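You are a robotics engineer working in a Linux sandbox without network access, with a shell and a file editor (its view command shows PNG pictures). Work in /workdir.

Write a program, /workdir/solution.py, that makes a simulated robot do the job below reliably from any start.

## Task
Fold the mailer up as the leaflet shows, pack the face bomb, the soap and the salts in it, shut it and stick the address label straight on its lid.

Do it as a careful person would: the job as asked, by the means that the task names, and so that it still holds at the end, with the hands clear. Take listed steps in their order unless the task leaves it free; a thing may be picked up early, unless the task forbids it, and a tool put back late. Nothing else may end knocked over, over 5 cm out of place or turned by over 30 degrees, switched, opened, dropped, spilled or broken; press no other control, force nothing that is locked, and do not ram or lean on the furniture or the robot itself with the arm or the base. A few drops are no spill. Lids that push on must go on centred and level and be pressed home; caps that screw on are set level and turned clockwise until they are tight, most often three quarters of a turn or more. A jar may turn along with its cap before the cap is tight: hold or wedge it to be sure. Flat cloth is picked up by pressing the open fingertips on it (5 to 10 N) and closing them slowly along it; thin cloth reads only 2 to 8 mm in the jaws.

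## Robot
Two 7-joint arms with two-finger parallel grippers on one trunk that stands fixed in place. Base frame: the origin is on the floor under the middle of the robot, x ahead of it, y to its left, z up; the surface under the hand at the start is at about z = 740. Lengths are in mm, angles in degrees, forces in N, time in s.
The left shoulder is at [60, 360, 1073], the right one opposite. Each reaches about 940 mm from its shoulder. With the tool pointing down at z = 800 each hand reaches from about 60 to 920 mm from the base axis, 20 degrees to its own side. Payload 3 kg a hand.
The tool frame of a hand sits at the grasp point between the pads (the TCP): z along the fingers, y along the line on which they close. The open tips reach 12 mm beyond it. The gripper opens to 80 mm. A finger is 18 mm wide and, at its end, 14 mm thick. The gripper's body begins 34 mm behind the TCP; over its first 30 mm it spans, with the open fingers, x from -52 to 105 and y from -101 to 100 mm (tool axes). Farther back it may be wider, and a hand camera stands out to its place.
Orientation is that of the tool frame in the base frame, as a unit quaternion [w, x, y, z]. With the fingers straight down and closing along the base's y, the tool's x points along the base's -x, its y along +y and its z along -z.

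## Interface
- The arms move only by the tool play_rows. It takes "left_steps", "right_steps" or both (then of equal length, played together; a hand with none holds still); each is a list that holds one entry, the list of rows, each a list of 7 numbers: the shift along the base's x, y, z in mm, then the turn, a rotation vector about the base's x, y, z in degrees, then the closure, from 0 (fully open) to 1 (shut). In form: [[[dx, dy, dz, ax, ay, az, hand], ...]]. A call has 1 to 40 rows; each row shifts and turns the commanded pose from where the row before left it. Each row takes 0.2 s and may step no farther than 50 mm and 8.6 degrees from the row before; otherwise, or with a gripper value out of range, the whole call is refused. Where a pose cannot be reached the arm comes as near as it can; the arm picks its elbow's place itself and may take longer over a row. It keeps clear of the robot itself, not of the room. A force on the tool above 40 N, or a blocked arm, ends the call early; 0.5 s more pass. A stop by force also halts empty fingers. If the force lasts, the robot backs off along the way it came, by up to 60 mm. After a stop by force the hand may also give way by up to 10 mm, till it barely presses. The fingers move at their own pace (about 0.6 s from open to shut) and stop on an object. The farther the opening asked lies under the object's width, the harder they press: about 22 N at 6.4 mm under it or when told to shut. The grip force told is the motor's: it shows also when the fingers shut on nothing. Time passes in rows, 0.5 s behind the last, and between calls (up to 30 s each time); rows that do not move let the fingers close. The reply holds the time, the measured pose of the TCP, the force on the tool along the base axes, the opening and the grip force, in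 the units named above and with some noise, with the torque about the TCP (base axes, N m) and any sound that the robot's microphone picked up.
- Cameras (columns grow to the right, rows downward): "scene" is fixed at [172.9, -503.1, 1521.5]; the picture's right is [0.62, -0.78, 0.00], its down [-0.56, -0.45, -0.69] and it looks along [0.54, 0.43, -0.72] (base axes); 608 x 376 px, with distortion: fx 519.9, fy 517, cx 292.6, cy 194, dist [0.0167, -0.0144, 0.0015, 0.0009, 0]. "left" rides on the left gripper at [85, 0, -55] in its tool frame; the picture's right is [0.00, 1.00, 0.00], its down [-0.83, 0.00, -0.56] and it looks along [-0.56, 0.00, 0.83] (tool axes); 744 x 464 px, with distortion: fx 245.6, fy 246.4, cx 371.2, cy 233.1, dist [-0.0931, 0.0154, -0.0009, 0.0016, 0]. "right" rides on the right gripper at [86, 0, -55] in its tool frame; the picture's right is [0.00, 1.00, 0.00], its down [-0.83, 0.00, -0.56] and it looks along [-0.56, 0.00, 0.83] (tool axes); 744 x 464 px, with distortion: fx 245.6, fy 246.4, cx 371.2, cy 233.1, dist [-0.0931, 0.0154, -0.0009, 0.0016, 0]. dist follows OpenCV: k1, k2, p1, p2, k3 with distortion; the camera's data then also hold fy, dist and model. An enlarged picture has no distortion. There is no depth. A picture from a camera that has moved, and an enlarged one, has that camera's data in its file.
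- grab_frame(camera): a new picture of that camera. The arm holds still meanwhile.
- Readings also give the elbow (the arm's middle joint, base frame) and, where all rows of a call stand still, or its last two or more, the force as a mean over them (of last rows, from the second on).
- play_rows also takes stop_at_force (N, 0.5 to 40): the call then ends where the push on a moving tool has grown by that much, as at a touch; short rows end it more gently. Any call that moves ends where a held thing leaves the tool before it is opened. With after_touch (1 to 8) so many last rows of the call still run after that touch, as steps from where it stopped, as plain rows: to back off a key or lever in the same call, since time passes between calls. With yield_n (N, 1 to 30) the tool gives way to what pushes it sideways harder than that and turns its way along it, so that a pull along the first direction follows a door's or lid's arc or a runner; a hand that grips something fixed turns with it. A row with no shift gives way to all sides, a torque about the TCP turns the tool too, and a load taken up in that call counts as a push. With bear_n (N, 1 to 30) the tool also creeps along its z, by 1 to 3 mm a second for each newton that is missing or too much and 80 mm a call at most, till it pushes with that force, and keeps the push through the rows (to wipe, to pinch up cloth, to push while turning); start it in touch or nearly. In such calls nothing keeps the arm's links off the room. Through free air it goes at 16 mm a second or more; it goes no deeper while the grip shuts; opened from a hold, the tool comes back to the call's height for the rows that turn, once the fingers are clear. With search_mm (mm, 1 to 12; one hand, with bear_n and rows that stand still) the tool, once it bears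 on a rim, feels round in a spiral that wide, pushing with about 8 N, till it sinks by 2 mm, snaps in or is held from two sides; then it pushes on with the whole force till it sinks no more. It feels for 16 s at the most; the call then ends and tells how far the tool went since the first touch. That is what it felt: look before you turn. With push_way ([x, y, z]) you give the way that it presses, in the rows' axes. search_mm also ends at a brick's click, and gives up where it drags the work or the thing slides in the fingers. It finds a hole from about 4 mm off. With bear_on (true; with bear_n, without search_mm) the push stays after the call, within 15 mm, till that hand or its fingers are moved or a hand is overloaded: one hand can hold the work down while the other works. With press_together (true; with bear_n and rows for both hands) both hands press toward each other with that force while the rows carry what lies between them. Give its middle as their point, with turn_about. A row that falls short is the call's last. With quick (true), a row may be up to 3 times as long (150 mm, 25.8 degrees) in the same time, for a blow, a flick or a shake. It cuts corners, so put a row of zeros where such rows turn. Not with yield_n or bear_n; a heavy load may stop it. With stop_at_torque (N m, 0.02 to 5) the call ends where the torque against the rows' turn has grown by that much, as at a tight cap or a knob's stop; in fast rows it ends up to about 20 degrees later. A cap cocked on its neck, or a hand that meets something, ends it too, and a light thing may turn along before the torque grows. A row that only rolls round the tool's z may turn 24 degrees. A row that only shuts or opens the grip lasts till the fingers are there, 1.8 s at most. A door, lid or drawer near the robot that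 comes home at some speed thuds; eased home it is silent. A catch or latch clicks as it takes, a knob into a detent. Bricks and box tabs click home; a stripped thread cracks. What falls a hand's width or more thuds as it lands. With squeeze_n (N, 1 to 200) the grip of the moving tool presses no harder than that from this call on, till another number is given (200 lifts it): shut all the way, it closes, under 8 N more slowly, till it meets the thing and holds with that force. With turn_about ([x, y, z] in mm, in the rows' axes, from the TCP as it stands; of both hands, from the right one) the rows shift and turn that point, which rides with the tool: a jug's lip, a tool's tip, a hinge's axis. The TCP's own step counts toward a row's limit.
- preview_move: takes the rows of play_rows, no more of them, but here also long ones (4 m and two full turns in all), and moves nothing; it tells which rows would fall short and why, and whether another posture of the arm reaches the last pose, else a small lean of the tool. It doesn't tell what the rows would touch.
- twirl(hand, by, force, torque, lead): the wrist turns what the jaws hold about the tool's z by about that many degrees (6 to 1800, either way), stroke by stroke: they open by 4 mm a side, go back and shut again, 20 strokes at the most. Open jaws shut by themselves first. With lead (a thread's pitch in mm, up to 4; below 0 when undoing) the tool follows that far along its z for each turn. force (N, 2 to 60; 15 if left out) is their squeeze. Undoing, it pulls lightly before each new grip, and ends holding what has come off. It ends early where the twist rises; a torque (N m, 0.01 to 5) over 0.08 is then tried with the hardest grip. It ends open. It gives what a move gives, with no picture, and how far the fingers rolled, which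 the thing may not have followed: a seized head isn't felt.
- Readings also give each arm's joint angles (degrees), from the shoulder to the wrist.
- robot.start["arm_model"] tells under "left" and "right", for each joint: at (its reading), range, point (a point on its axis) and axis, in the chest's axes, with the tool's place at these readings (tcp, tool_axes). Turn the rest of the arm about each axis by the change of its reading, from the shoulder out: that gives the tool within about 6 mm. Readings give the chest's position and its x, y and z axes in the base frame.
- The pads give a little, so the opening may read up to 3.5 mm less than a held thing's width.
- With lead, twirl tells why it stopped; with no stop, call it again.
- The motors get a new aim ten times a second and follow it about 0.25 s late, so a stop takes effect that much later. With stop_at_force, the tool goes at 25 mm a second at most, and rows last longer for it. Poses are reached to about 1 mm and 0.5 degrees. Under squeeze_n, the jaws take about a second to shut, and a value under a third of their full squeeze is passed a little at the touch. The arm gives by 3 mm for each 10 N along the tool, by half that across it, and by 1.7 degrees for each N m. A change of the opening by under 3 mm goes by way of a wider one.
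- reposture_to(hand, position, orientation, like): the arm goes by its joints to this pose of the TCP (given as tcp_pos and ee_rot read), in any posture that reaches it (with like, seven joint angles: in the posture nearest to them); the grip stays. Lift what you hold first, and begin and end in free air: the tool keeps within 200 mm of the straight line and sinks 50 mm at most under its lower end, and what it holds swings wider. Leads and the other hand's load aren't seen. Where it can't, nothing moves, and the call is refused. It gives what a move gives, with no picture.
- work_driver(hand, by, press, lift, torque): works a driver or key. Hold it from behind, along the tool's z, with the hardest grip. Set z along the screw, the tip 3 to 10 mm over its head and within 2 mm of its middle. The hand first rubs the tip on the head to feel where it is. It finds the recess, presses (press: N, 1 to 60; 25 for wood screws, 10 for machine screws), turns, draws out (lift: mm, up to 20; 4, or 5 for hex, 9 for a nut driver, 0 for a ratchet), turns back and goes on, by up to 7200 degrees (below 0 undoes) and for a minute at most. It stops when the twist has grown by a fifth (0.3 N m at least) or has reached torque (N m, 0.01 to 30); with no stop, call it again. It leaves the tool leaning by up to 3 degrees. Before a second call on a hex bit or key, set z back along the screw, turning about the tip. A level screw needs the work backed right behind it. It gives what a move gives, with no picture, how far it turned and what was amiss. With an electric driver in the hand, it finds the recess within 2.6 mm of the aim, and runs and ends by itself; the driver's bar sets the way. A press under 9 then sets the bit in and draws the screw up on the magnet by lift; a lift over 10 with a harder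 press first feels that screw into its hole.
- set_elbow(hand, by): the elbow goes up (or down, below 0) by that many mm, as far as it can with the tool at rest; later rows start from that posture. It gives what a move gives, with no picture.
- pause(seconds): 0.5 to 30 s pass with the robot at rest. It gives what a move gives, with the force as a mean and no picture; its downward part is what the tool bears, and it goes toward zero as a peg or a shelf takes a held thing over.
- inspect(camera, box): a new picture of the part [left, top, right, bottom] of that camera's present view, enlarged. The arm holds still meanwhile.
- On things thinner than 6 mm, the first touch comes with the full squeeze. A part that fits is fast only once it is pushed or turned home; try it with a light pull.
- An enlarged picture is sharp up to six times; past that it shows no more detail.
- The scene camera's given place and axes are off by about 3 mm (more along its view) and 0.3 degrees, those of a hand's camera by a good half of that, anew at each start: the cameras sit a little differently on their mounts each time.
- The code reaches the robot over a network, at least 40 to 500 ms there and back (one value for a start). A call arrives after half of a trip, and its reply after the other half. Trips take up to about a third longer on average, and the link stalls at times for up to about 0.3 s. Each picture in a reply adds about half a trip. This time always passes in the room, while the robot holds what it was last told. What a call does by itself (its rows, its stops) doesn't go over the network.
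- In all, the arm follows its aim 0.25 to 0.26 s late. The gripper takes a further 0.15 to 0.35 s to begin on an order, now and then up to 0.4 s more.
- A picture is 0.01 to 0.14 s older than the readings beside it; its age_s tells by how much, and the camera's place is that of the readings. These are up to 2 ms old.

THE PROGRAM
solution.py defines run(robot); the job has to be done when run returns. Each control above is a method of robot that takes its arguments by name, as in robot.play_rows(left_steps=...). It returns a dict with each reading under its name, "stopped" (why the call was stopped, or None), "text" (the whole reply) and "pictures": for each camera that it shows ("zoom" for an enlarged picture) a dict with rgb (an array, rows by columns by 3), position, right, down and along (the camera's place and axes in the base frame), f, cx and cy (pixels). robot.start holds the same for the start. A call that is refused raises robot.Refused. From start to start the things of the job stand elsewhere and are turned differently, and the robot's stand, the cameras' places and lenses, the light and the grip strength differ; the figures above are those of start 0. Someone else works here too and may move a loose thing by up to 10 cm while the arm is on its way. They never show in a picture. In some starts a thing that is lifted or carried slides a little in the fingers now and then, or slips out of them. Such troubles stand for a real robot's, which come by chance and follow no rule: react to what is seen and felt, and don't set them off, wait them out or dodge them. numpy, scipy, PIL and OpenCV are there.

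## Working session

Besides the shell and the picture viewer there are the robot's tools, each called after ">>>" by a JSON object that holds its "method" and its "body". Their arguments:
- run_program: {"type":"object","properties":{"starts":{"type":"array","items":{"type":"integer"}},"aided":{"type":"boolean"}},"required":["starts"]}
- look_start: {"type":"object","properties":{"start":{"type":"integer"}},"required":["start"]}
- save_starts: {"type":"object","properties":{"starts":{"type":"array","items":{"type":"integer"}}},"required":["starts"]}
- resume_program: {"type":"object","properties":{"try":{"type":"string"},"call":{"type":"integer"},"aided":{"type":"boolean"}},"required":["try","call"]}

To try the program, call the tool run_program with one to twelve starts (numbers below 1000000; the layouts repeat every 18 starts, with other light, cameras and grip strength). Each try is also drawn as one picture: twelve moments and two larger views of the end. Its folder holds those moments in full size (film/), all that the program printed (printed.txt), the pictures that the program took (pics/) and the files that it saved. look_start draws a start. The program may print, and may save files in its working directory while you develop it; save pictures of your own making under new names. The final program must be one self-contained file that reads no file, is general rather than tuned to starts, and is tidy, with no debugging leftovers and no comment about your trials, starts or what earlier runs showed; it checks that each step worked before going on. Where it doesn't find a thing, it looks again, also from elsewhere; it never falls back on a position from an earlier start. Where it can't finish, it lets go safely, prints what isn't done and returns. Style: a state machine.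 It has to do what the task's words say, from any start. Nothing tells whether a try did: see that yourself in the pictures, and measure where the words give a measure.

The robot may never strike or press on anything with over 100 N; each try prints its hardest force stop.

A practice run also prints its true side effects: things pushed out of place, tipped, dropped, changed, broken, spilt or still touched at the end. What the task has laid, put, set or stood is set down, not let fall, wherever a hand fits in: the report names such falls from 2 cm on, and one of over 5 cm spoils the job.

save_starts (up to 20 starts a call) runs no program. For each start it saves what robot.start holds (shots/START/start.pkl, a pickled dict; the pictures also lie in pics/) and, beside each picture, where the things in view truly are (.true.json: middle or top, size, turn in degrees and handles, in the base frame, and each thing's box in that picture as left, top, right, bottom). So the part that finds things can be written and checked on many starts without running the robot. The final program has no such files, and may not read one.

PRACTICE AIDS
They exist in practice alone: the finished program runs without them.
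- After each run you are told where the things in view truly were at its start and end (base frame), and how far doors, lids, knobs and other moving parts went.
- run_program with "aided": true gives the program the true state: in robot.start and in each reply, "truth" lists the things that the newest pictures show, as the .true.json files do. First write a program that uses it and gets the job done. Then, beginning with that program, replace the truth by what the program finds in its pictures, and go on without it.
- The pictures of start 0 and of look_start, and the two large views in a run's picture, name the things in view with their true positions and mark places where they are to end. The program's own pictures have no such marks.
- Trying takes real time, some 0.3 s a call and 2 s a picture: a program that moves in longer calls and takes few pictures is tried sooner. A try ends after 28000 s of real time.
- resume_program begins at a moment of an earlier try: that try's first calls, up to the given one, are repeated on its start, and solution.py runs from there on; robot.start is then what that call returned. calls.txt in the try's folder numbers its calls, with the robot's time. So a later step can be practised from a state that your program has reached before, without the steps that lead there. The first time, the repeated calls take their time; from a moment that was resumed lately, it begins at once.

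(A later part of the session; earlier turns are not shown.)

>>> {"method": "run_program", "body": {"starts": [17,14,12,10], "aided": true}}

```text
start 17: the program ran to its end; ended at 180 s after 71 calls; force stops 0; side effects: order box front is still touched; order box right back ear is still touched; picture: runs/065_start17/film.png
truly, at the start (base frame, mm): mailer middle [548.0, -18.0, 741.0], turned -97.0 degrees; face bomb middle [472.0, 265.0, 756.0], turned -139.0 degrees; mailer inside top [552.0, -18.0, 743.0], turned -97.0 degrees; soap middle [556.0, 278.0, 754.0], turned -81.0 degrees; salts middle [640.0, 292.0, 755.0], turned -81.0 degrees; address label middle [600.0, -459.0, 815.0], turned -70.0 degrees; mailer right wall top middle [530.0, -177.0, 741.0], turned to 0.0 degrees (shut 90.0, open 0.0); mailer right inner wall middle [526.0, -208.0, 741.0], turned to 0.0 degrees (shut 90.0, open 0.0); mailer right outer wall middle [533.0, -144.0, 741.0], turned to -0.0 degrees (shut 90.0, open 0.0); mailer right front ear middle [453.0, -126.0, 741.0], turned to -0.0 degrees (shut 90.0, open 0.0); mailer right back ear middle [616.0, -145.0, 741.0], turned to 0.0 degrees (shut 90.0, open 0.0); mailer right lid wing middle [700.0, -144.0, 741.0], turned to 0.0 degrees (shut 90.0, open 0.0); mailer front wall middle [466.0, -8.0, 741.0], turned to 0.0 degrees (shut 90.0, open 0.0); mailer back wall middle [631.0, -27.0, 741.0], turned to -0.0 degrees (shut 90.0, open 0.0); order pan middle [556.0, 278.0, 745.0], turned -81.0 degrees; mailer lid middle [712.0, -37.0, 741.0], turned to -0.0 degrees (shut 90.0, open 0.0)
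truly, at the end (base frame, mm): mailer middle [548.0, -22.0, 741.0], turned -93.0 degrees; face bomb middle [472.0, 267.0, 756.0], turned -139.0 degrees; mailer inside top [552.0, -22.0, 743.0], turned -93.0 degrees; address label middle [600.0, -459.0, 815.0], turned -70.0 degrees; mailer right back ear middle [587.0, -102.0, 772.0], turned to 133.2 degrees (shut 90.0, open 0.0); mailer left front ear middle [492.0, 99.0, 769.0], turned to -12.9 degrees (shut 90.0, open 0.0); mailer front wall middle [492.0, -19.0, 770.0], turned to 85.7 degrees (shut 90.0, open 0.0); mailer back wall middle [608.0, -24.0, 770.0], turned to 78.3 degrees (shut 90.0, open 0.0); mailer right outer wall middle [542.0, -149.0, 742.0], turned to 0.1 degrees (shut 90.0, open 0.0); mailer lid middle [616.0, -25.0, 851.0], turned to 9.3 degrees (shut 90.0, open 0.0); mailer left outer wall middle [554.0, 106.0, 742.0], turned to 0.9 degrees (shut 90.0, open 0.0); mailer right lid wing middle [611.0, -133.0, 851.0], turned to 0.6 degrees (shut 90.0, open 0.0); mailer right front ear middle [481.0, -137.0, 769.0], turned to -12.9 degrees (shut 90.0, open 0.0); mailer right wall top middle [540.0, -181.0, 742.0], turned to -0.0 degrees (shut 90.0, open 0.0); mailer left back ear middle [616.0, 94.0, 768.0], turned to -6.9 degrees (shut 90.0, open 0.0); mailer left lid wing middle [621.0, 83.0, 851.0], turned to 0.0 degrees (shut 90.0, open 0.0)
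truly, parts that move: mailer right wall top turns from 90 (shut) to 0 (open) degrees: 0 at the start, 0 to 0 on the way, -0 at the end; mailer right inner wall turns from 90 (shut) to 0 (open) degrees: 0 at the start, 0 to 0 on the way, -0 at the end; mailer right outer wall turns from 90 (shut) to 0 (open) degrees: -0 at the start, -0 to 0.2 on the way, 0.1 at the end; mailer right front ear turns from 90 (shut) to 0 (open) degrees: -0 at the start, -27.5 to -0 on the way, -12.9 at the end; mailer right back ear turns from 90 (shut) to 0 (open) degrees: 0 at the start, -6.9 to 133.4 on the way, 133.2 at the end; mailer right lid wing turns from 90 (shut) to 0 (open) degrees: 0 at the start, 0 to 0.6 on the way, 0.6 at the end; mailer front wall turns from 90 (shut) to 0 (open) degrees: 0 at the start, 0 to 146.2 on the way, 85.7 at the end; mailer back wall turns from 90 (shut) to 0 (open) degrees: -0 at the start, -0 to 144.3 on the way, 78.3 at the end

start 14: the program ran to its end; ended at 54 s after 33 calls; force stops 2, the hardest at 40 N; side effects: order box left front ear is still touched; order box flap is still touched; order box right dust is still touched; order box left roll is still touched; order box left inner is still touched; picture: runs/065_start14/film.png
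truly, at the start (base frame, mm): mailer middle [690.0, -65.0, 741.0], turned 91.0 degrees; face bomb middle [635.0, 222.0, 756.0], turned -29.0 degrees; mailer inside top [686.0, -65.0, 743.0], turned 91.0 degrees; soap middle [594.0, 296.0, 754.0], turned 29.0 degrees; salts middle [553.0, 371.0, 755.0], turned 29.0 degrees; address label middle [636.0, -426.0, 815.0], turned -115.0 degrees; label feeder middle [675.0, -445.0, 777.0], turned -115.0 degrees; mailer left inner wall middle [693.0, -257.0, 741.0], turned to 0.0 degrees (shut 90.0, open 0.0); mailer left wall top middle [692.0, -225.0, 741.0], turned to 0.0 degrees (shut 90.0, open 0.0); mailer left back ear middle [610.0, -185.0, 741.0], turned to 0.0 degrees (shut 90.0, open 0.0); mailer left outer wall middle [692.0, -192.0, 741.0], turned to -0.0 degrees (shut 90.0, open 0.0); mailer left lid wing middle [527.0, -175.0, 741.0], turned to 0.0 degrees (shut 90.0, open 0.0); order pan middle [594.0, 296.0, 745.0], turned 29.0 degrees; mailer left front ear middle [773.0, -183.0, 741.0], turned to -0.0 degrees (shut 90.0, open 0.0); mailer right lid wing middle [524.0, 41.0, 741.0], turned to 0.0 degrees (shut 90.0, open 0.0); mailer back wall middle [607.0, -66.0, 741.0], turned to -0.0 degrees (shut 90.0, open 0.0)
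truly, at the end (base frame, mm): mailer middle [576.0, -62.0, 742.0], turned -145.0 degrees; face bomb middle [635.0, 222.0, 756.0], turned -29.0 degrees; mailer inside top [578.0, -65.0, 743.0], turned -145.0 degrees; soap middle [594.0, 296.0, 754.0], turned 29.0 degrees; salts middle [553.0, 371.0, 755.0], turned 29.0 degrees; mailer left front ear middle [627.0, 73.0, 742.0], turned to 0.1 degrees (shut 90.0, open 0.0); mailer right lid wing middle [582.0, -259.0, 742.0], turned to 0.4 degrees (shut 90.0, open 0.0); mailer left wall top middle [707.0, 30.0, 742.0], turned to 0.0 degrees (shut 90.0, open 0.0); mailer left outer wall middle [681.0, 11.0, 742.0], turned to 0.1 degrees (shut 90.0, open 0.0); mailer left inner wall middle [733.0, 48.0, 742.0], turned to 0.2 degrees (shut 90.0, open 0.0); mailer tuck flap middle [715.0, -260.0, 742.0], turned to 0.0 degrees (shut 90.0, open 0.0); mailer lid middle [670.0, -197.0, 742.0], turned to -0.0 degrees (shut 90.0, open 0.0); mailer right back ear middle [526.0, -197.0, 742.0], turned to 0.1 degrees (shut 90.0, open 0.0); mailer left back ear middle [720.0, -61.0, 742.0], turned to 0.1 degrees (shut 90.0, open 0.0); label feeder middle [675.0, -445.0, 777.0], turned -115.0 degrees; mailer front wall middle [529.0, 6.0, 742.0], turned to 0.0 degrees (shut 90.0, open 0.0)
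truly, parts that move: mailer left inner wall turns from 90 (shut) to 0 (open) degrees: 0 at the start, 0 to 0.3 on the way, 0.2 at the end; mailer left wall top turns from 90 (shut) to 0 (open) degrees: 0 at the start, 0 to 0 on the way, 0 at the end; mailer left back ear turns from 90 (shut) to 0 (open) degrees: 0 at the start, 0 to 0.1 on the way, 0.1 at the end; mailer left outer wall turns from 90 (shut) to 0 (open) degrees: -0 at the start, -0 to 0.3 on the way, 0.1 at the end; mailer left lid wing turns from 90 (shut) to 0 (open) degrees: 0 at the start, 0 to 0.1 on the way, 0 at the end; mailer left front ear turns from 90 (shut) to 0 (open) degrees: -0 at the start, -0 to 0.1 on the way, 0.1 at the end; mailer right lid wing turns from 90 (shut) to 0 (open) degrees: 0 at the start, 0 to 0.4 on the way, 0.4 at the end; mailer back wall turns from 90 (shut) to 0 (open) degrees: -0 at the start, -0 to -0 on the way, -0 at the end

start 12: the program ran to its end; ended at 216 s after 73 calls; force stops 0; side effects: order box front is still touched; picture: runs/065_start12/film.png
truly, at the start (base frame, mm): mailer middle [636.0, -55.0, 741.0], turned -176.0 degrees; face bomb middle [535.0, 331.0, 756.0], turned 130.0 degrees; mailer inside top [636.0, -59.0, 743.0], turned -176.0 degrees; soap middle [547.0, 247.0, 754.0], turned -172.0 degrees; salts middle [560.0, 163.0, 755.0], turned -172.0 degrees; address label middle [655.0, -390.0, 815.0], turned -110.0 degrees; mailer right lid wing middle [539.0, -227.0, 741.0], turned to 0.0 degrees (shut 90.0, open 0.0); mailer right back ear middle [523.0, -144.0, 741.0], turned to 0.0 degrees (shut 90.0, open 0.0); mailer lid middle [647.0, -219.0, 741.0], turned to -0.0 degrees (shut 90.0,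 open 0.0); mailer tuck flap middle [652.0, -296.0, 741.0], turned to -0.0 degrees (shut 90.0, open 0.0); mailer back wall middle [641.0, -138.0, 741.0], turned to -0.0 degrees (shut 90.0, open 0.0); label feeder middle [695.0, -404.0, 777.0], turned -110.0 degrees; mailer right outer wall middle [508.0, -63.0, 741.0], turned to -0.0 degrees (shut 90.0, open 0.0); order pan middle [547.0, 247.0, 745.0], turned -172.0 degrees; mailer right wall top middle [476.0, -66.0, 741.0], turned to 0.0 degrees (shut 90.0, open 0.0); mailer right inner wall middle [444.0, -68.0, 741.0], turned to 0.0 degrees (shut 90.0, open 0.0)
truly, at the end (base frame, mm): mailer middle [551.0, -139.0, 748.0], turned -100.0 degrees; face bomb middle [535.0, 331.0, 756.0], turned 130.0 degrees; mailer inside top [555.0, -140.0, 749.0], turned -100.0 degrees; soap middle [547.0, 247.0, 754.0], turned -172.0 degrees; salts middle [560.0, 163.0, 755.0], turned -172.0 degrees; address label middle [703.0, -373.0, 815.0], turned -135.0 degrees; mailer left front ear middle [516.0, -13.0, 783.0], turned to -12.2 degrees (shut 90.0, open 0.0); mailer front wall middle [500.0, -130.0, 783.0], turned to 87.1 degrees (shut 90.0, open 0.0); mailer left outer wall middle [573.0, -13.0, 748.0], turned to 0.1 degrees (shut 90.0, open 0.0); mailer left wall top middle [579.0, 19.0, 748.0], turned to -0.1 degrees (shut 90.0, open 0.0); mailer left inner wall middle [584.0, 50.0, 748.0], turned to 0.1 degrees (shut 90.0, open 0.0); mailer right front ear middle [475.0, -245.0, 783.0], turned to -12.2 degrees (shut 90.0, open 0.0); mailer left back ear middle [651.0, -36.0, 747.0], turned to 0.2 degrees (shut 90.0, open 0.0); mailer back wall middle [632.0, -153.0, 747.0], turned to 17.6 degrees (shut 90.0, open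 0.0); mailer right outer wall middle [529.0, -264.0, 748.0], turned to 0.1 degrees (shut 90.0, open 0.0); mailer right wall top middle [523.0, -296.0, 748.0], turned to -0.0 degrees (shut 90.0, open 0.0)
truly, parts that move: mailer right lid wing turns from 90 (shut) to 0 (open) degrees: 0 at the start, 0 to 0 on the way, -0 at the end; mailer right back ear turns from 90 (shut) to 0 (open) degrees: 0 at the start, 0 to 0 on the way, 0 at the end; mailer lid turns from 90 (shut) to 0 (open) degrees: -0 at the start, -0 to 4.2 on the way, 4.2 at the end; mailer tuck flap turns from 90 (shut) to 0 (open) degrees: -0 at the start, -0 to 0.9 on the way, 0.9 at the end; mailer back wall turns from 90 (shut) to 0 (open) degrees: -0 at the start, -0 to 20 on the way, 17.6 at the end; mailer right outer wall turns from 90 (shut) to 0 (open) degrees: -0 at the start, -0 to 0.3 on the way, 0.1 at the end; mailer right wall top turns from 90 (shut) to 0 (open) degrees: 0 at the start, 0 to 0 on the way, -0 at the end; mailer right inner wall turns from 90 (shut) to 0 (open) degrees: 0 at the start, 0 to 0 on the way, -0 at the end

start 10: the program ran to its end; ended at 189 s after 78 calls; force stops 1, the hardest at 40 N; side effects: none; picture: runs/065_start10/film.png
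truly, at the start (base frame, mm): mailer middle [537.0, -73.0, 741.0], turned -106.0 degrees; face bomb middle [715.0, 305.0, 756.0], turned 40.0 degrees; mailer inside top [541.0, -74.0, 743.0], turned -106.0 degrees; soap middle [631.0, 293.0, 754.0], turned 98.0 degrees; salts middle [547.0, 281.0, 755.0], turned 98.0 degrees; address label middle [576.0, -341.0, 815.0], turned -57.0 degrees; mailer right outer wall middle [502.0, -196.0, 741.0], turned to -0.0 degrees (shut 90.0, open 0.0); order pan middle [631.0, 293.0, 745.0], turned 98.0 degrees; mailer right wall top middle [493.0, -227.0, 741.0], turned to 0.0 degrees (shut 90.0, open 0.0); mailer right front ear middle [426.0, -165.0, 741.0], turned to -0.0 degrees (shut 90.0, open 0.0); mailer right inner wall middle [485.0, -257.0, 741.0], turned to 0.0 degrees (shut 90.0, open 0.0); mailer right back ear middle [583.0, -209.0, 741.0], turned to 0.0 degrees (shut 90.0, open 0.0); label feeder middle [612.0, -318.0, 777.0], turned -57.0 degrees; mailer front wall middle [458.0, -50.0, 741.0], turned to 0.0 degrees (shut 90.0, open 0.0); mailer back wall middle [617.0, -96.0, 741.0], turned to -0.0 degrees (shut 90.0, open 0.0); mailer right lid wing middle [666.0, -222.0, 741.0], turned to 0.0 degrees (shut 90.0, open 0.0)
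truly, at the end (base frame, mm): mailer middle [543.0, -21.0, 741.0], turned -96.0 degrees; face bomb middle [715.0, 305.0, 756.0], turned 40.0 degrees; mailer inside top [547.0, -22.0, 743.0], turned -96.0 degrees; soap middle [631.0, 293.0, 754.0], turned 98.0 degrees; salts middle [547.0, 281.0, 755.0], turned 98.0 degrees; address label middle [576.0, -341.0, 815.0], turned -57.0 degrees; mailer left front ear middle [474.0, 105.0, 744.0], turned to 1.2 degrees (shut 90.0, open 0.0); mailer front wall middle [460.0, -13.0, 743.0], turned to 3.6 degrees (shut 90.0, open 0.0); mailer left outer wall middle [556.0, 106.0, 742.0], turned to 0.2 degrees (shut 90.0, open 0.0); mailer left wall top middle [559.0, 138.0, 742.0], turned to -0.1 degrees (shut 90.0, open 0.0); mailer back wall middle [599.0, -27.0, 771.0], turned to 85.2 degrees (shut 90.0, open 0.0); mailer left back ear middle [614.0, 90.0, 769.0], turned to -8.5 degrees (shut 90.0, open 0.0); mailer left lid wing middle [601.0, 81.0, 851.0], turned to 0.0 degrees (shut 90.0, open 0.0); mailer lid middle [590.0, -26.0, 851.0], turned to 17.0 degrees (shut 90.0, open 0.0); mailer left inner wall middle [562.0, 169.0, 742.0], turned to 0.1 degrees (shut 90.0, open 0.0); mailer right lid wing middle [579.0, -134.0, 851.0], turned to 0.0 degrees (shut 90.0, open 0.0)
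truly, parts that move: mailer right outer wall turns from 90 (shut) to 0 (open) degrees: -0 at the start, -0 to 0.2 on the way, 0.1 at the end; mailer right wall top turns from 90 (shut) to 0 (open) degrees: 0 at the start, 0 to 0 on the way, 0 at the end; mailer right front ear turns from 90 (shut) to 0 (open) degrees: -0 at the start, -0 to -0 on the way, 0 at the end; mailer right inner wall turns from 90 (shut) to 0 (open) degrees: 0 at the start, 0 to 0 on the way, -0 at the end; mailer right back ear turns from 90 (shut) to 0 (open) degrees: 0 at the start, -8.5 to 0.5 on the way, -8.5 at the end; mailer front wall turns from 90 (shut) to 0 (open) degrees: 0 at the start, 0 to 18.7 on the way, 3.6 at the end; mailer back wall turns from 90 (shut) to 0 (open) degrees: -0 at the start, -0 to 145.3 on the way, 85.2 at the end; mailer right lid wing turns from 90 (shut) to 0 (open) degrees: 0 at the start, 0 to 0 on the way, 0 at the end
```

```bash
cd /workdir; ./log 65 s | cut -c1-400; ./log 65_14
```

```text
>> 065_start10
|survey@0 |place blank@15  ;|front wall@24 F=0 ;F=87(true 0) feL=0 feR=0 ;|back crease@46 [56 stopped in row 23 (left hand): limit at 40 N] B=15(true 0) lid=10(true 0) flap=2 ;|back wall@63 B=87(true 0) lid=13(true 0) flap=1 beL=-8(true 0) beR=-8 ;|right ears@77 78 t call last):
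  File "solution.py", line 1303, in run
    try: trial(job) if 'trial' in globals() else job.work()
                                                 ~~~~~~~~^^
  File "solution.py", line 1243, in work
    self.state = self.step()
                 ~~~~~~~~~^^
  File "solution.py", line 1302, in <lambda>
    Job.step = lambda s: logged()
                         ~~~~~~^^
  File "solution.py", line 1300, in logged
    return step()
  File "solution.py", line 1238, in step
    action(self, *arguments)
    ~~~~~~^^^^^^^^^^^^^^^^^^
  File "solution.py", line 948, in fold_ears
    job.pinch(OTHER[hand], "front", EAR_ROOM * (SIDE[hand], 1, 1))
    ~~~~~~~~~^^^^^^^^^^^^^^^^^^^^^^^^^^^^^^^^^^^^^^^^^^^^^^^^^^^^^
  File "solution.py", line 730, in pinch
    raise Trouble(f"the {hand} hand has not got hold of the mailer")
<run_path>.Trouble: the left hand has not got hold of the mailer

t=188 cpu=5
>> 065_start12
|survey@0 |place blank@15  ;|front wall@24 F=0 ;F=87 feL=-12 feR=-12 ;|back crease@46 B=15(true 0) lid=10(true -0) flap=2 ;|back wall@58 B=87(true 0) lid=13(true -0) flap=2 beL=0 beR=-8(true 0) ;|right ears@72 73 t call last):
  File "solution.py", line 1303, in run
    try: trial(job) if 'trial' in globals() else job.work()
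                                                 ~~~~~~~~^^
  File "solution.py", line 1243, in work
    self.state = self.step()
                 ~~~~~~~~~^^
  File "solution.py", line 1302, in <lambda>
    Job.step = lambda s: logged()
                         ~~~~~~^^
  File "solution.py", line 1300, in logged
    return step()
  File "solution.py", line 1238, in step
    action(self, *arguments)
    ~~~~~~^^^^^^^^^^^^^^^^^^
  File "solution.py", line 948, in fold_ears
    job.pinch(OTHER[hand], "front", EAR_ROOM * (SIDE[hand], 1, 1))
    ~~~~~~~~~^^^^^^^^^^^^^^^^^^^^^^^^^^^^^^^^^^^^^^^^^^^^^^^^^^^^^
  File "solution.py", line 730, in pinch
    raise Trouble(f"the {hand} hand has not got hold of the mailer")
<run_path>.Trouble: the left hand has not got hold of the mailer

t=216 cpu=5
>> 065_start14
|survey@0 |place blank@15  ;[31 stopped in row 4 (right hand): limit at 40 N] [33 stopped in row 10 (right hand): limit at 40 N] 33 ^
  File "solution.py", line 1243, in work
    self.state = self.step()
                 ~~~~~~~~~^^
  File "solution.py", line 1302, in <lambda>
    Job.step = lambda s: logged()
                         ~~~~~~^^
  File "solution.py", line 1300, in logged
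    return step()
  File "solution.py", line 1238, in step
    action(self, *arguments)
    ~~~~~~^^^^^^^^^^^^^^^^^^
  File "solution.py", line 813, in place_blank
    arms.move_both({hand: [in_nook(spot, *nooks[hand]).by(lag[hand]) for spot in spots] for hand in HANDS})
    ~~~~~~~~~~~~~~^^^^^^^^^^^^^^^^^^^^^^^^^^^^^^^^^^^^^^^^^^^^^^^^^^^^^^^^^^^^^^^^^^^^^^^^^^^^^^^^^^^^^^^^^
  File "solution.py", line 571, in move_both
    raise Trouble(reply["stopped"])
<run_path>.Trouble: stopped in row 10 (right hand): the force on the tool passed its limit at 40 N (the readings are from after the stop); the commanded pose is now the measured one

t=54 cpu=5
>> 065_start17
|survey@0 |place blank@15 |front wall@15 F=0 ;F=87 feL=-13 feR=-13 ;|back crease@37 B=15(true 0) lid=10(true 0) flap=2 ;|back wall@51 B=87(true 0) lid=13(true 0) flap=1 beL=-8(true 0) beR=-7 ;|right ears@65  ;[71 right hand out of reach, approached as far as the arm can: row 33 (row 33: the arm would meet the other arm; short by 7.0 mm and 1] 71 e 1243, in work
    self.state = self.step()
                 ~~~~~~~~~^^
  File "solution.py", line 1302, in <lambda>
    Job.step = lambda s: logged()
                         ~~~~~~^^
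  File "solution.py", line 1300, in logged
    return step()
  File "solution.py", line 1238, in step
    action(self, *arguments)
    ~~~~~~^^^^^^^^^^^^^^^^^^
  File "solution.py", line 960, in fold_ears
    arms.move(hand, start.by(frame.shift(45, 0, 75)), 100, start.by(frame.shift(14, 0, 35)), 60, start, *way)
    ~~~~~~~~~^^^^^^^^^^^^^^^^^^^^^^^^^^^^^^^^^^^^^^^^^^^^^^^^^^^^^^^^^^^^^^^^^^^^^^^^^^^^^^^^^^^^^^^^^^^^^^^^
  File "solution.py", line 548, in move
    return self.move_both({hand: way}, **options)
           ~~~~~~~~~~~~~~^^^^^^^^^^^^^^^^^^^^^^^^
  File "solution.py", line 581, in move_both
    raise Trouble(f"the {short[0]} hand cannot reach")
<run_path>.Trouble: the right hand cannot reach

t=180 cpu=5
0 run:1296 L(493,230,329)w80 R(627,-292,311)w80  
0 == survey
1 scan:640 L(599,360,301) R(600,-360,301)  
4 scan:640 L(601,161,301) R(599,-160,301)  
7 survey:763 L(583,104,151) R(581,-238,152)  
10 survey:763 L(620,103,151) R(619,-237,150)  
13 survey:763 L(659,102,150) R(659,-238,150)  
15 == place blank
16 place_blank:803 L(166,-72,93) R(-104,227,94)  
19 place_blank:807 L(166,-72,7) R(-104,228,6)  
20 place_blank:809 L(162,-67,2.0) R(-98,222,3.6)  
21 place_blank:813 L(100,227,2.1)(2,2,-0) R(-217,-2,3.3) M(14,76,83)  
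22 place_blank:813 L(52,264,2.9) R(-187,-46,3.3) M(12,95,99)  
23 place_blank:814 L(56,268,154) R(-188,-52,153) M(12,95,99)  
24 place_blank:816 M(4,2,-1)  
25 place_blank:816 M(4,2,-1)  
   seen (596,-54,190) (0.0,-0.0,-0.0) 
26 place_blank:803 L(-166,-74,93) R(104,226,93)  
29 place_blank:807 L(-166,-74,6) R(105,226,6)  
30 place_blank:809 L(-161,-68,2.9) R(98,222,3.1)  
31 place_blank:813 L(-150,-83,3.1)(-2,-3,0) R(85,232,2.4)(2,2,1)w11 M(6,-2,5)  stopped in row 4 (right hand): limit at 40 N
32 place_blank:813 R(80,232,2.6)(3,3,-0) M(3,0,5)  
33 place_blank:813 L(-96,-124,3.0)(0,-3,-0) R(15,247,2.1)(3,1,4) M(21,4,25)  stopped in row 10 (right hand): limit at 40 N
33 ^
  File "solution.py", line 1243, in work
    self.state = self.step()
                 ~~~~~~~~~^^
  File "solution.py", line 1302, in <lambda>
    Job.step = lambda s: logged()
                         ~~~~~~^^
  File "solution.py", line 1300, in logged
    return step()
  File "solution.py", line 1238, in step
    action(self, *arguments)
    ~~~~~~^^^^^^^^^^^^^^^^^^
  File "solution.py", line 813, in place_blank
    arms.move_both({hand: [in_nook(spot, *nooks[hand]).by(lag[hand]) for spot in spots] for hand in HANDS})
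    ~~~~~~~~~~~~~~^^^^^^^^^^^^^^^^^^^^^^^^^^^^^^^^^^^^^^^^^^^^^^^^^^^^^^^^^^^^^^^^^^^^^^^^^^^^^^^^^^^^^^^^^
  File "solution.py", line 571, in move_both
    raise Trouble(reply["stopped"])
<run_path>.Trouble: stopped in row 10 (right hand): the force on the tool passed its limit at 40 N (the readings are from after the stop); the commanded pose is now the measured one

t=54 cpu=5
```

```bash
cd /workdir; ls; wc -l src/*; cat mk; cat log | head -150
```

```text
dev
ed.py
last
log
mk
mont.py
pics
runs
shots
solution.py
src
start0
   59 src/d_spy.py
   10 src/d_truth.py
  242 src/s1_geometry.py
  241 src/s2_vision.py
  130 src/s3_arms.py
  132 src/s4_bench.py
  456 src/s5_steps.py
   38 src/s6_job.py
   13 src/t1.py
    6 src/t2.py
   11 src/t3.py
    7 src/t4.py
   10 src/t5.py
   31 src/tv.py
    8 src/x.py
 1394 total
#!/usr/bin/env python3
"""mk [final] [extra.py] [@run:call] [=until]  -> solution.py"""
import sys,pickle,glob,os
os.chdir('/workdir/src'); out=''.join(open(f).read().rstrip('\n')+'\n\n\n' for f in sorted(glob.glob('s[0-9]*.py'))).rstrip('\n')+'\n'
if 'final' not in sys.argv: out+=open('d_spy.py').read()
for a in sys.argv[1:]:
    if a[0]=='@':
        run,n=a[1:].split(':'); d=glob.glob('/workdir/runs/%03d_start%s'%(int(run.split('_')[0]),(run+'_*').split('_')[1]))[0]
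        e=[e for e in pickle.load(open(d+'/S.pkl','rb'))['states'] if str(e['n'])==n or e['state']==n][0]
        out+='RESUME=%r\n'%e; print(os.path.basename(d),e['n'],e['state'])
    elif a=='truth': out+='TRUTH=True\n'
    elif a[0]=='=': out+='UNTIL=%r\n'%a[1:]
    elif a.endswith('.py'): out+=open(a).read()
open('../solution.py','w').write(out); compile(out,'solution.py','exec')
#!/usr/bin/env python3
"""log RUN[_START] [from [to]] : calls of a run.  log RUN s : summaries of all its starts"""
import sys; sys.path.insert(0,'/workdir/src')
from tv import *
SH={'front wall':'F','back wall':'B','lid':'lid','flap':'flap'}
for k in HANDS:
    for a,b in(('front ear','fe'),('back ear','be'),('wing','wg'),('outer wall','o'),('wall top','t'),('inner wall','i')): SH[k+' '+a]=b+k[0].upper()
f=lambda a,d=0:'('+','.join('%.*f'%(d,x+0) for x in a)+')'
def show(log,a,b,brief):
    m=None; seen={}; fr=ROOM; prev={}; line=''; clock=0
    for e in log:
        on=a<=e['n']<=b; clock=e.get('clock',clock)
        if 'say' in e:
            if brief and e['say'][:2]=='==': print('|%s@%d'%(e['say'][3:],e['n']),end=' ')
            elif on: print(e['n'],e['say'])
            continue
        if 'measure' in e:
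            if on and 'after' in e and m:
                k=Mailer(e['after']); d=vec(k['x']-m['x'],k['y']-m['y'],wrap(k['yaw']-m['yaw'])); aided='truth' in log[0]
                if brief: print(' '.join('%s=%.0f'%(SH[n],k[n])+('(true %.0f)'%m[n] if aided and abs(k[n]-m[n])>4 else '') for n in e['names']),f(d) if aided and np.abs(d).max()>2 else '',end=';')
                else: print('   seen',f([k['x'],k['y'],k['yaw']]),f(d,1),' '.join('%s=%.0f'%(SH[n],k[n]) for n in e['names']))
            continue
        if e.get('mailer'): fr=Mailer(e['mailer']).frame(); m=m or Mailer(e['mailer'])
        o=''
        if m and e.get('truth') and (not brief or e['call']=='grab_frame'):
            m=true_mailer(e['truth'],m); d=vec(*fr.local(m.frame().origin)[:2],wrap(m['yaw']-fr.yaw))
            o=('M'+f(d)+' ' if np.abs(d).max()>1.5 else '')+' '.join('%s=%.0f'%(SH[n],m[n]) for n in SH if abs(m[n]-seen.get(n,0))>2.5 and not seen.update({n:m[n]}))
        hs=''
        if 'left_tcp_pos' in e:
            for h in HANDS:
                p=fr.local(pose_of(e,h).point(TIP)); F=vec(*e.get(h+'_mean force',e[h+'_force']))@fr.axes; x=vec(*p,*F,e[h+'_width'])
                if np.abs(x-prev.get(h,0)).max()>2.5: hs+=h[0].upper()+f(p[:2])[:-1]+(',%.1f)' if p[2]<5 else ',%.0f)')%p[2]+(f(F) if np.abs(F).max()>1.8 else '')+('w%.0f'%x[6] if x[6]>.8 else '')+' '; prev[h]=x
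        extra=' '.join(l[:130] for l in e['text'].split('\n') if l.startswith(('heard','stopped')) and 'as was asked' not in l or 'of reach' in l or 'fall short' in l)
        extra=re.sub(r' \(the readings are from after the stop\)|; the comm.*|the force on the tool passed its ','',extra)
        if brief:
            if extra: print('[%d %s]'%(e['n'],extra),end=' ')
        elif on and (hs or o or extra): print(e['n'],'%s:%d'%[w for w in e['where'] if w[0] not in('move','move_both','view','<listcomp>','pause')][-1],hs+o,extra)
    print('t=%.0f cpu=%.0f'%(clock,[e['cpu'] for e in log if 'cpu' in e][-1]-log[0]['cpu']))
if sys.argv[2:]==['s']:
    for d in sorted(glob.glob('/workdir/runs/%03d_*/S.pkl'%int(sys.argv[1]))): print('>>',d.split('/')[-2]); show(pickle.load(open(d,'rb'))['log'],0,1e9,True)
else: show(load(sys.argv[1]),*[*map(int,sys.argv[2:]),*[0,1e9][len(sys.argv)-2:]],False)
```

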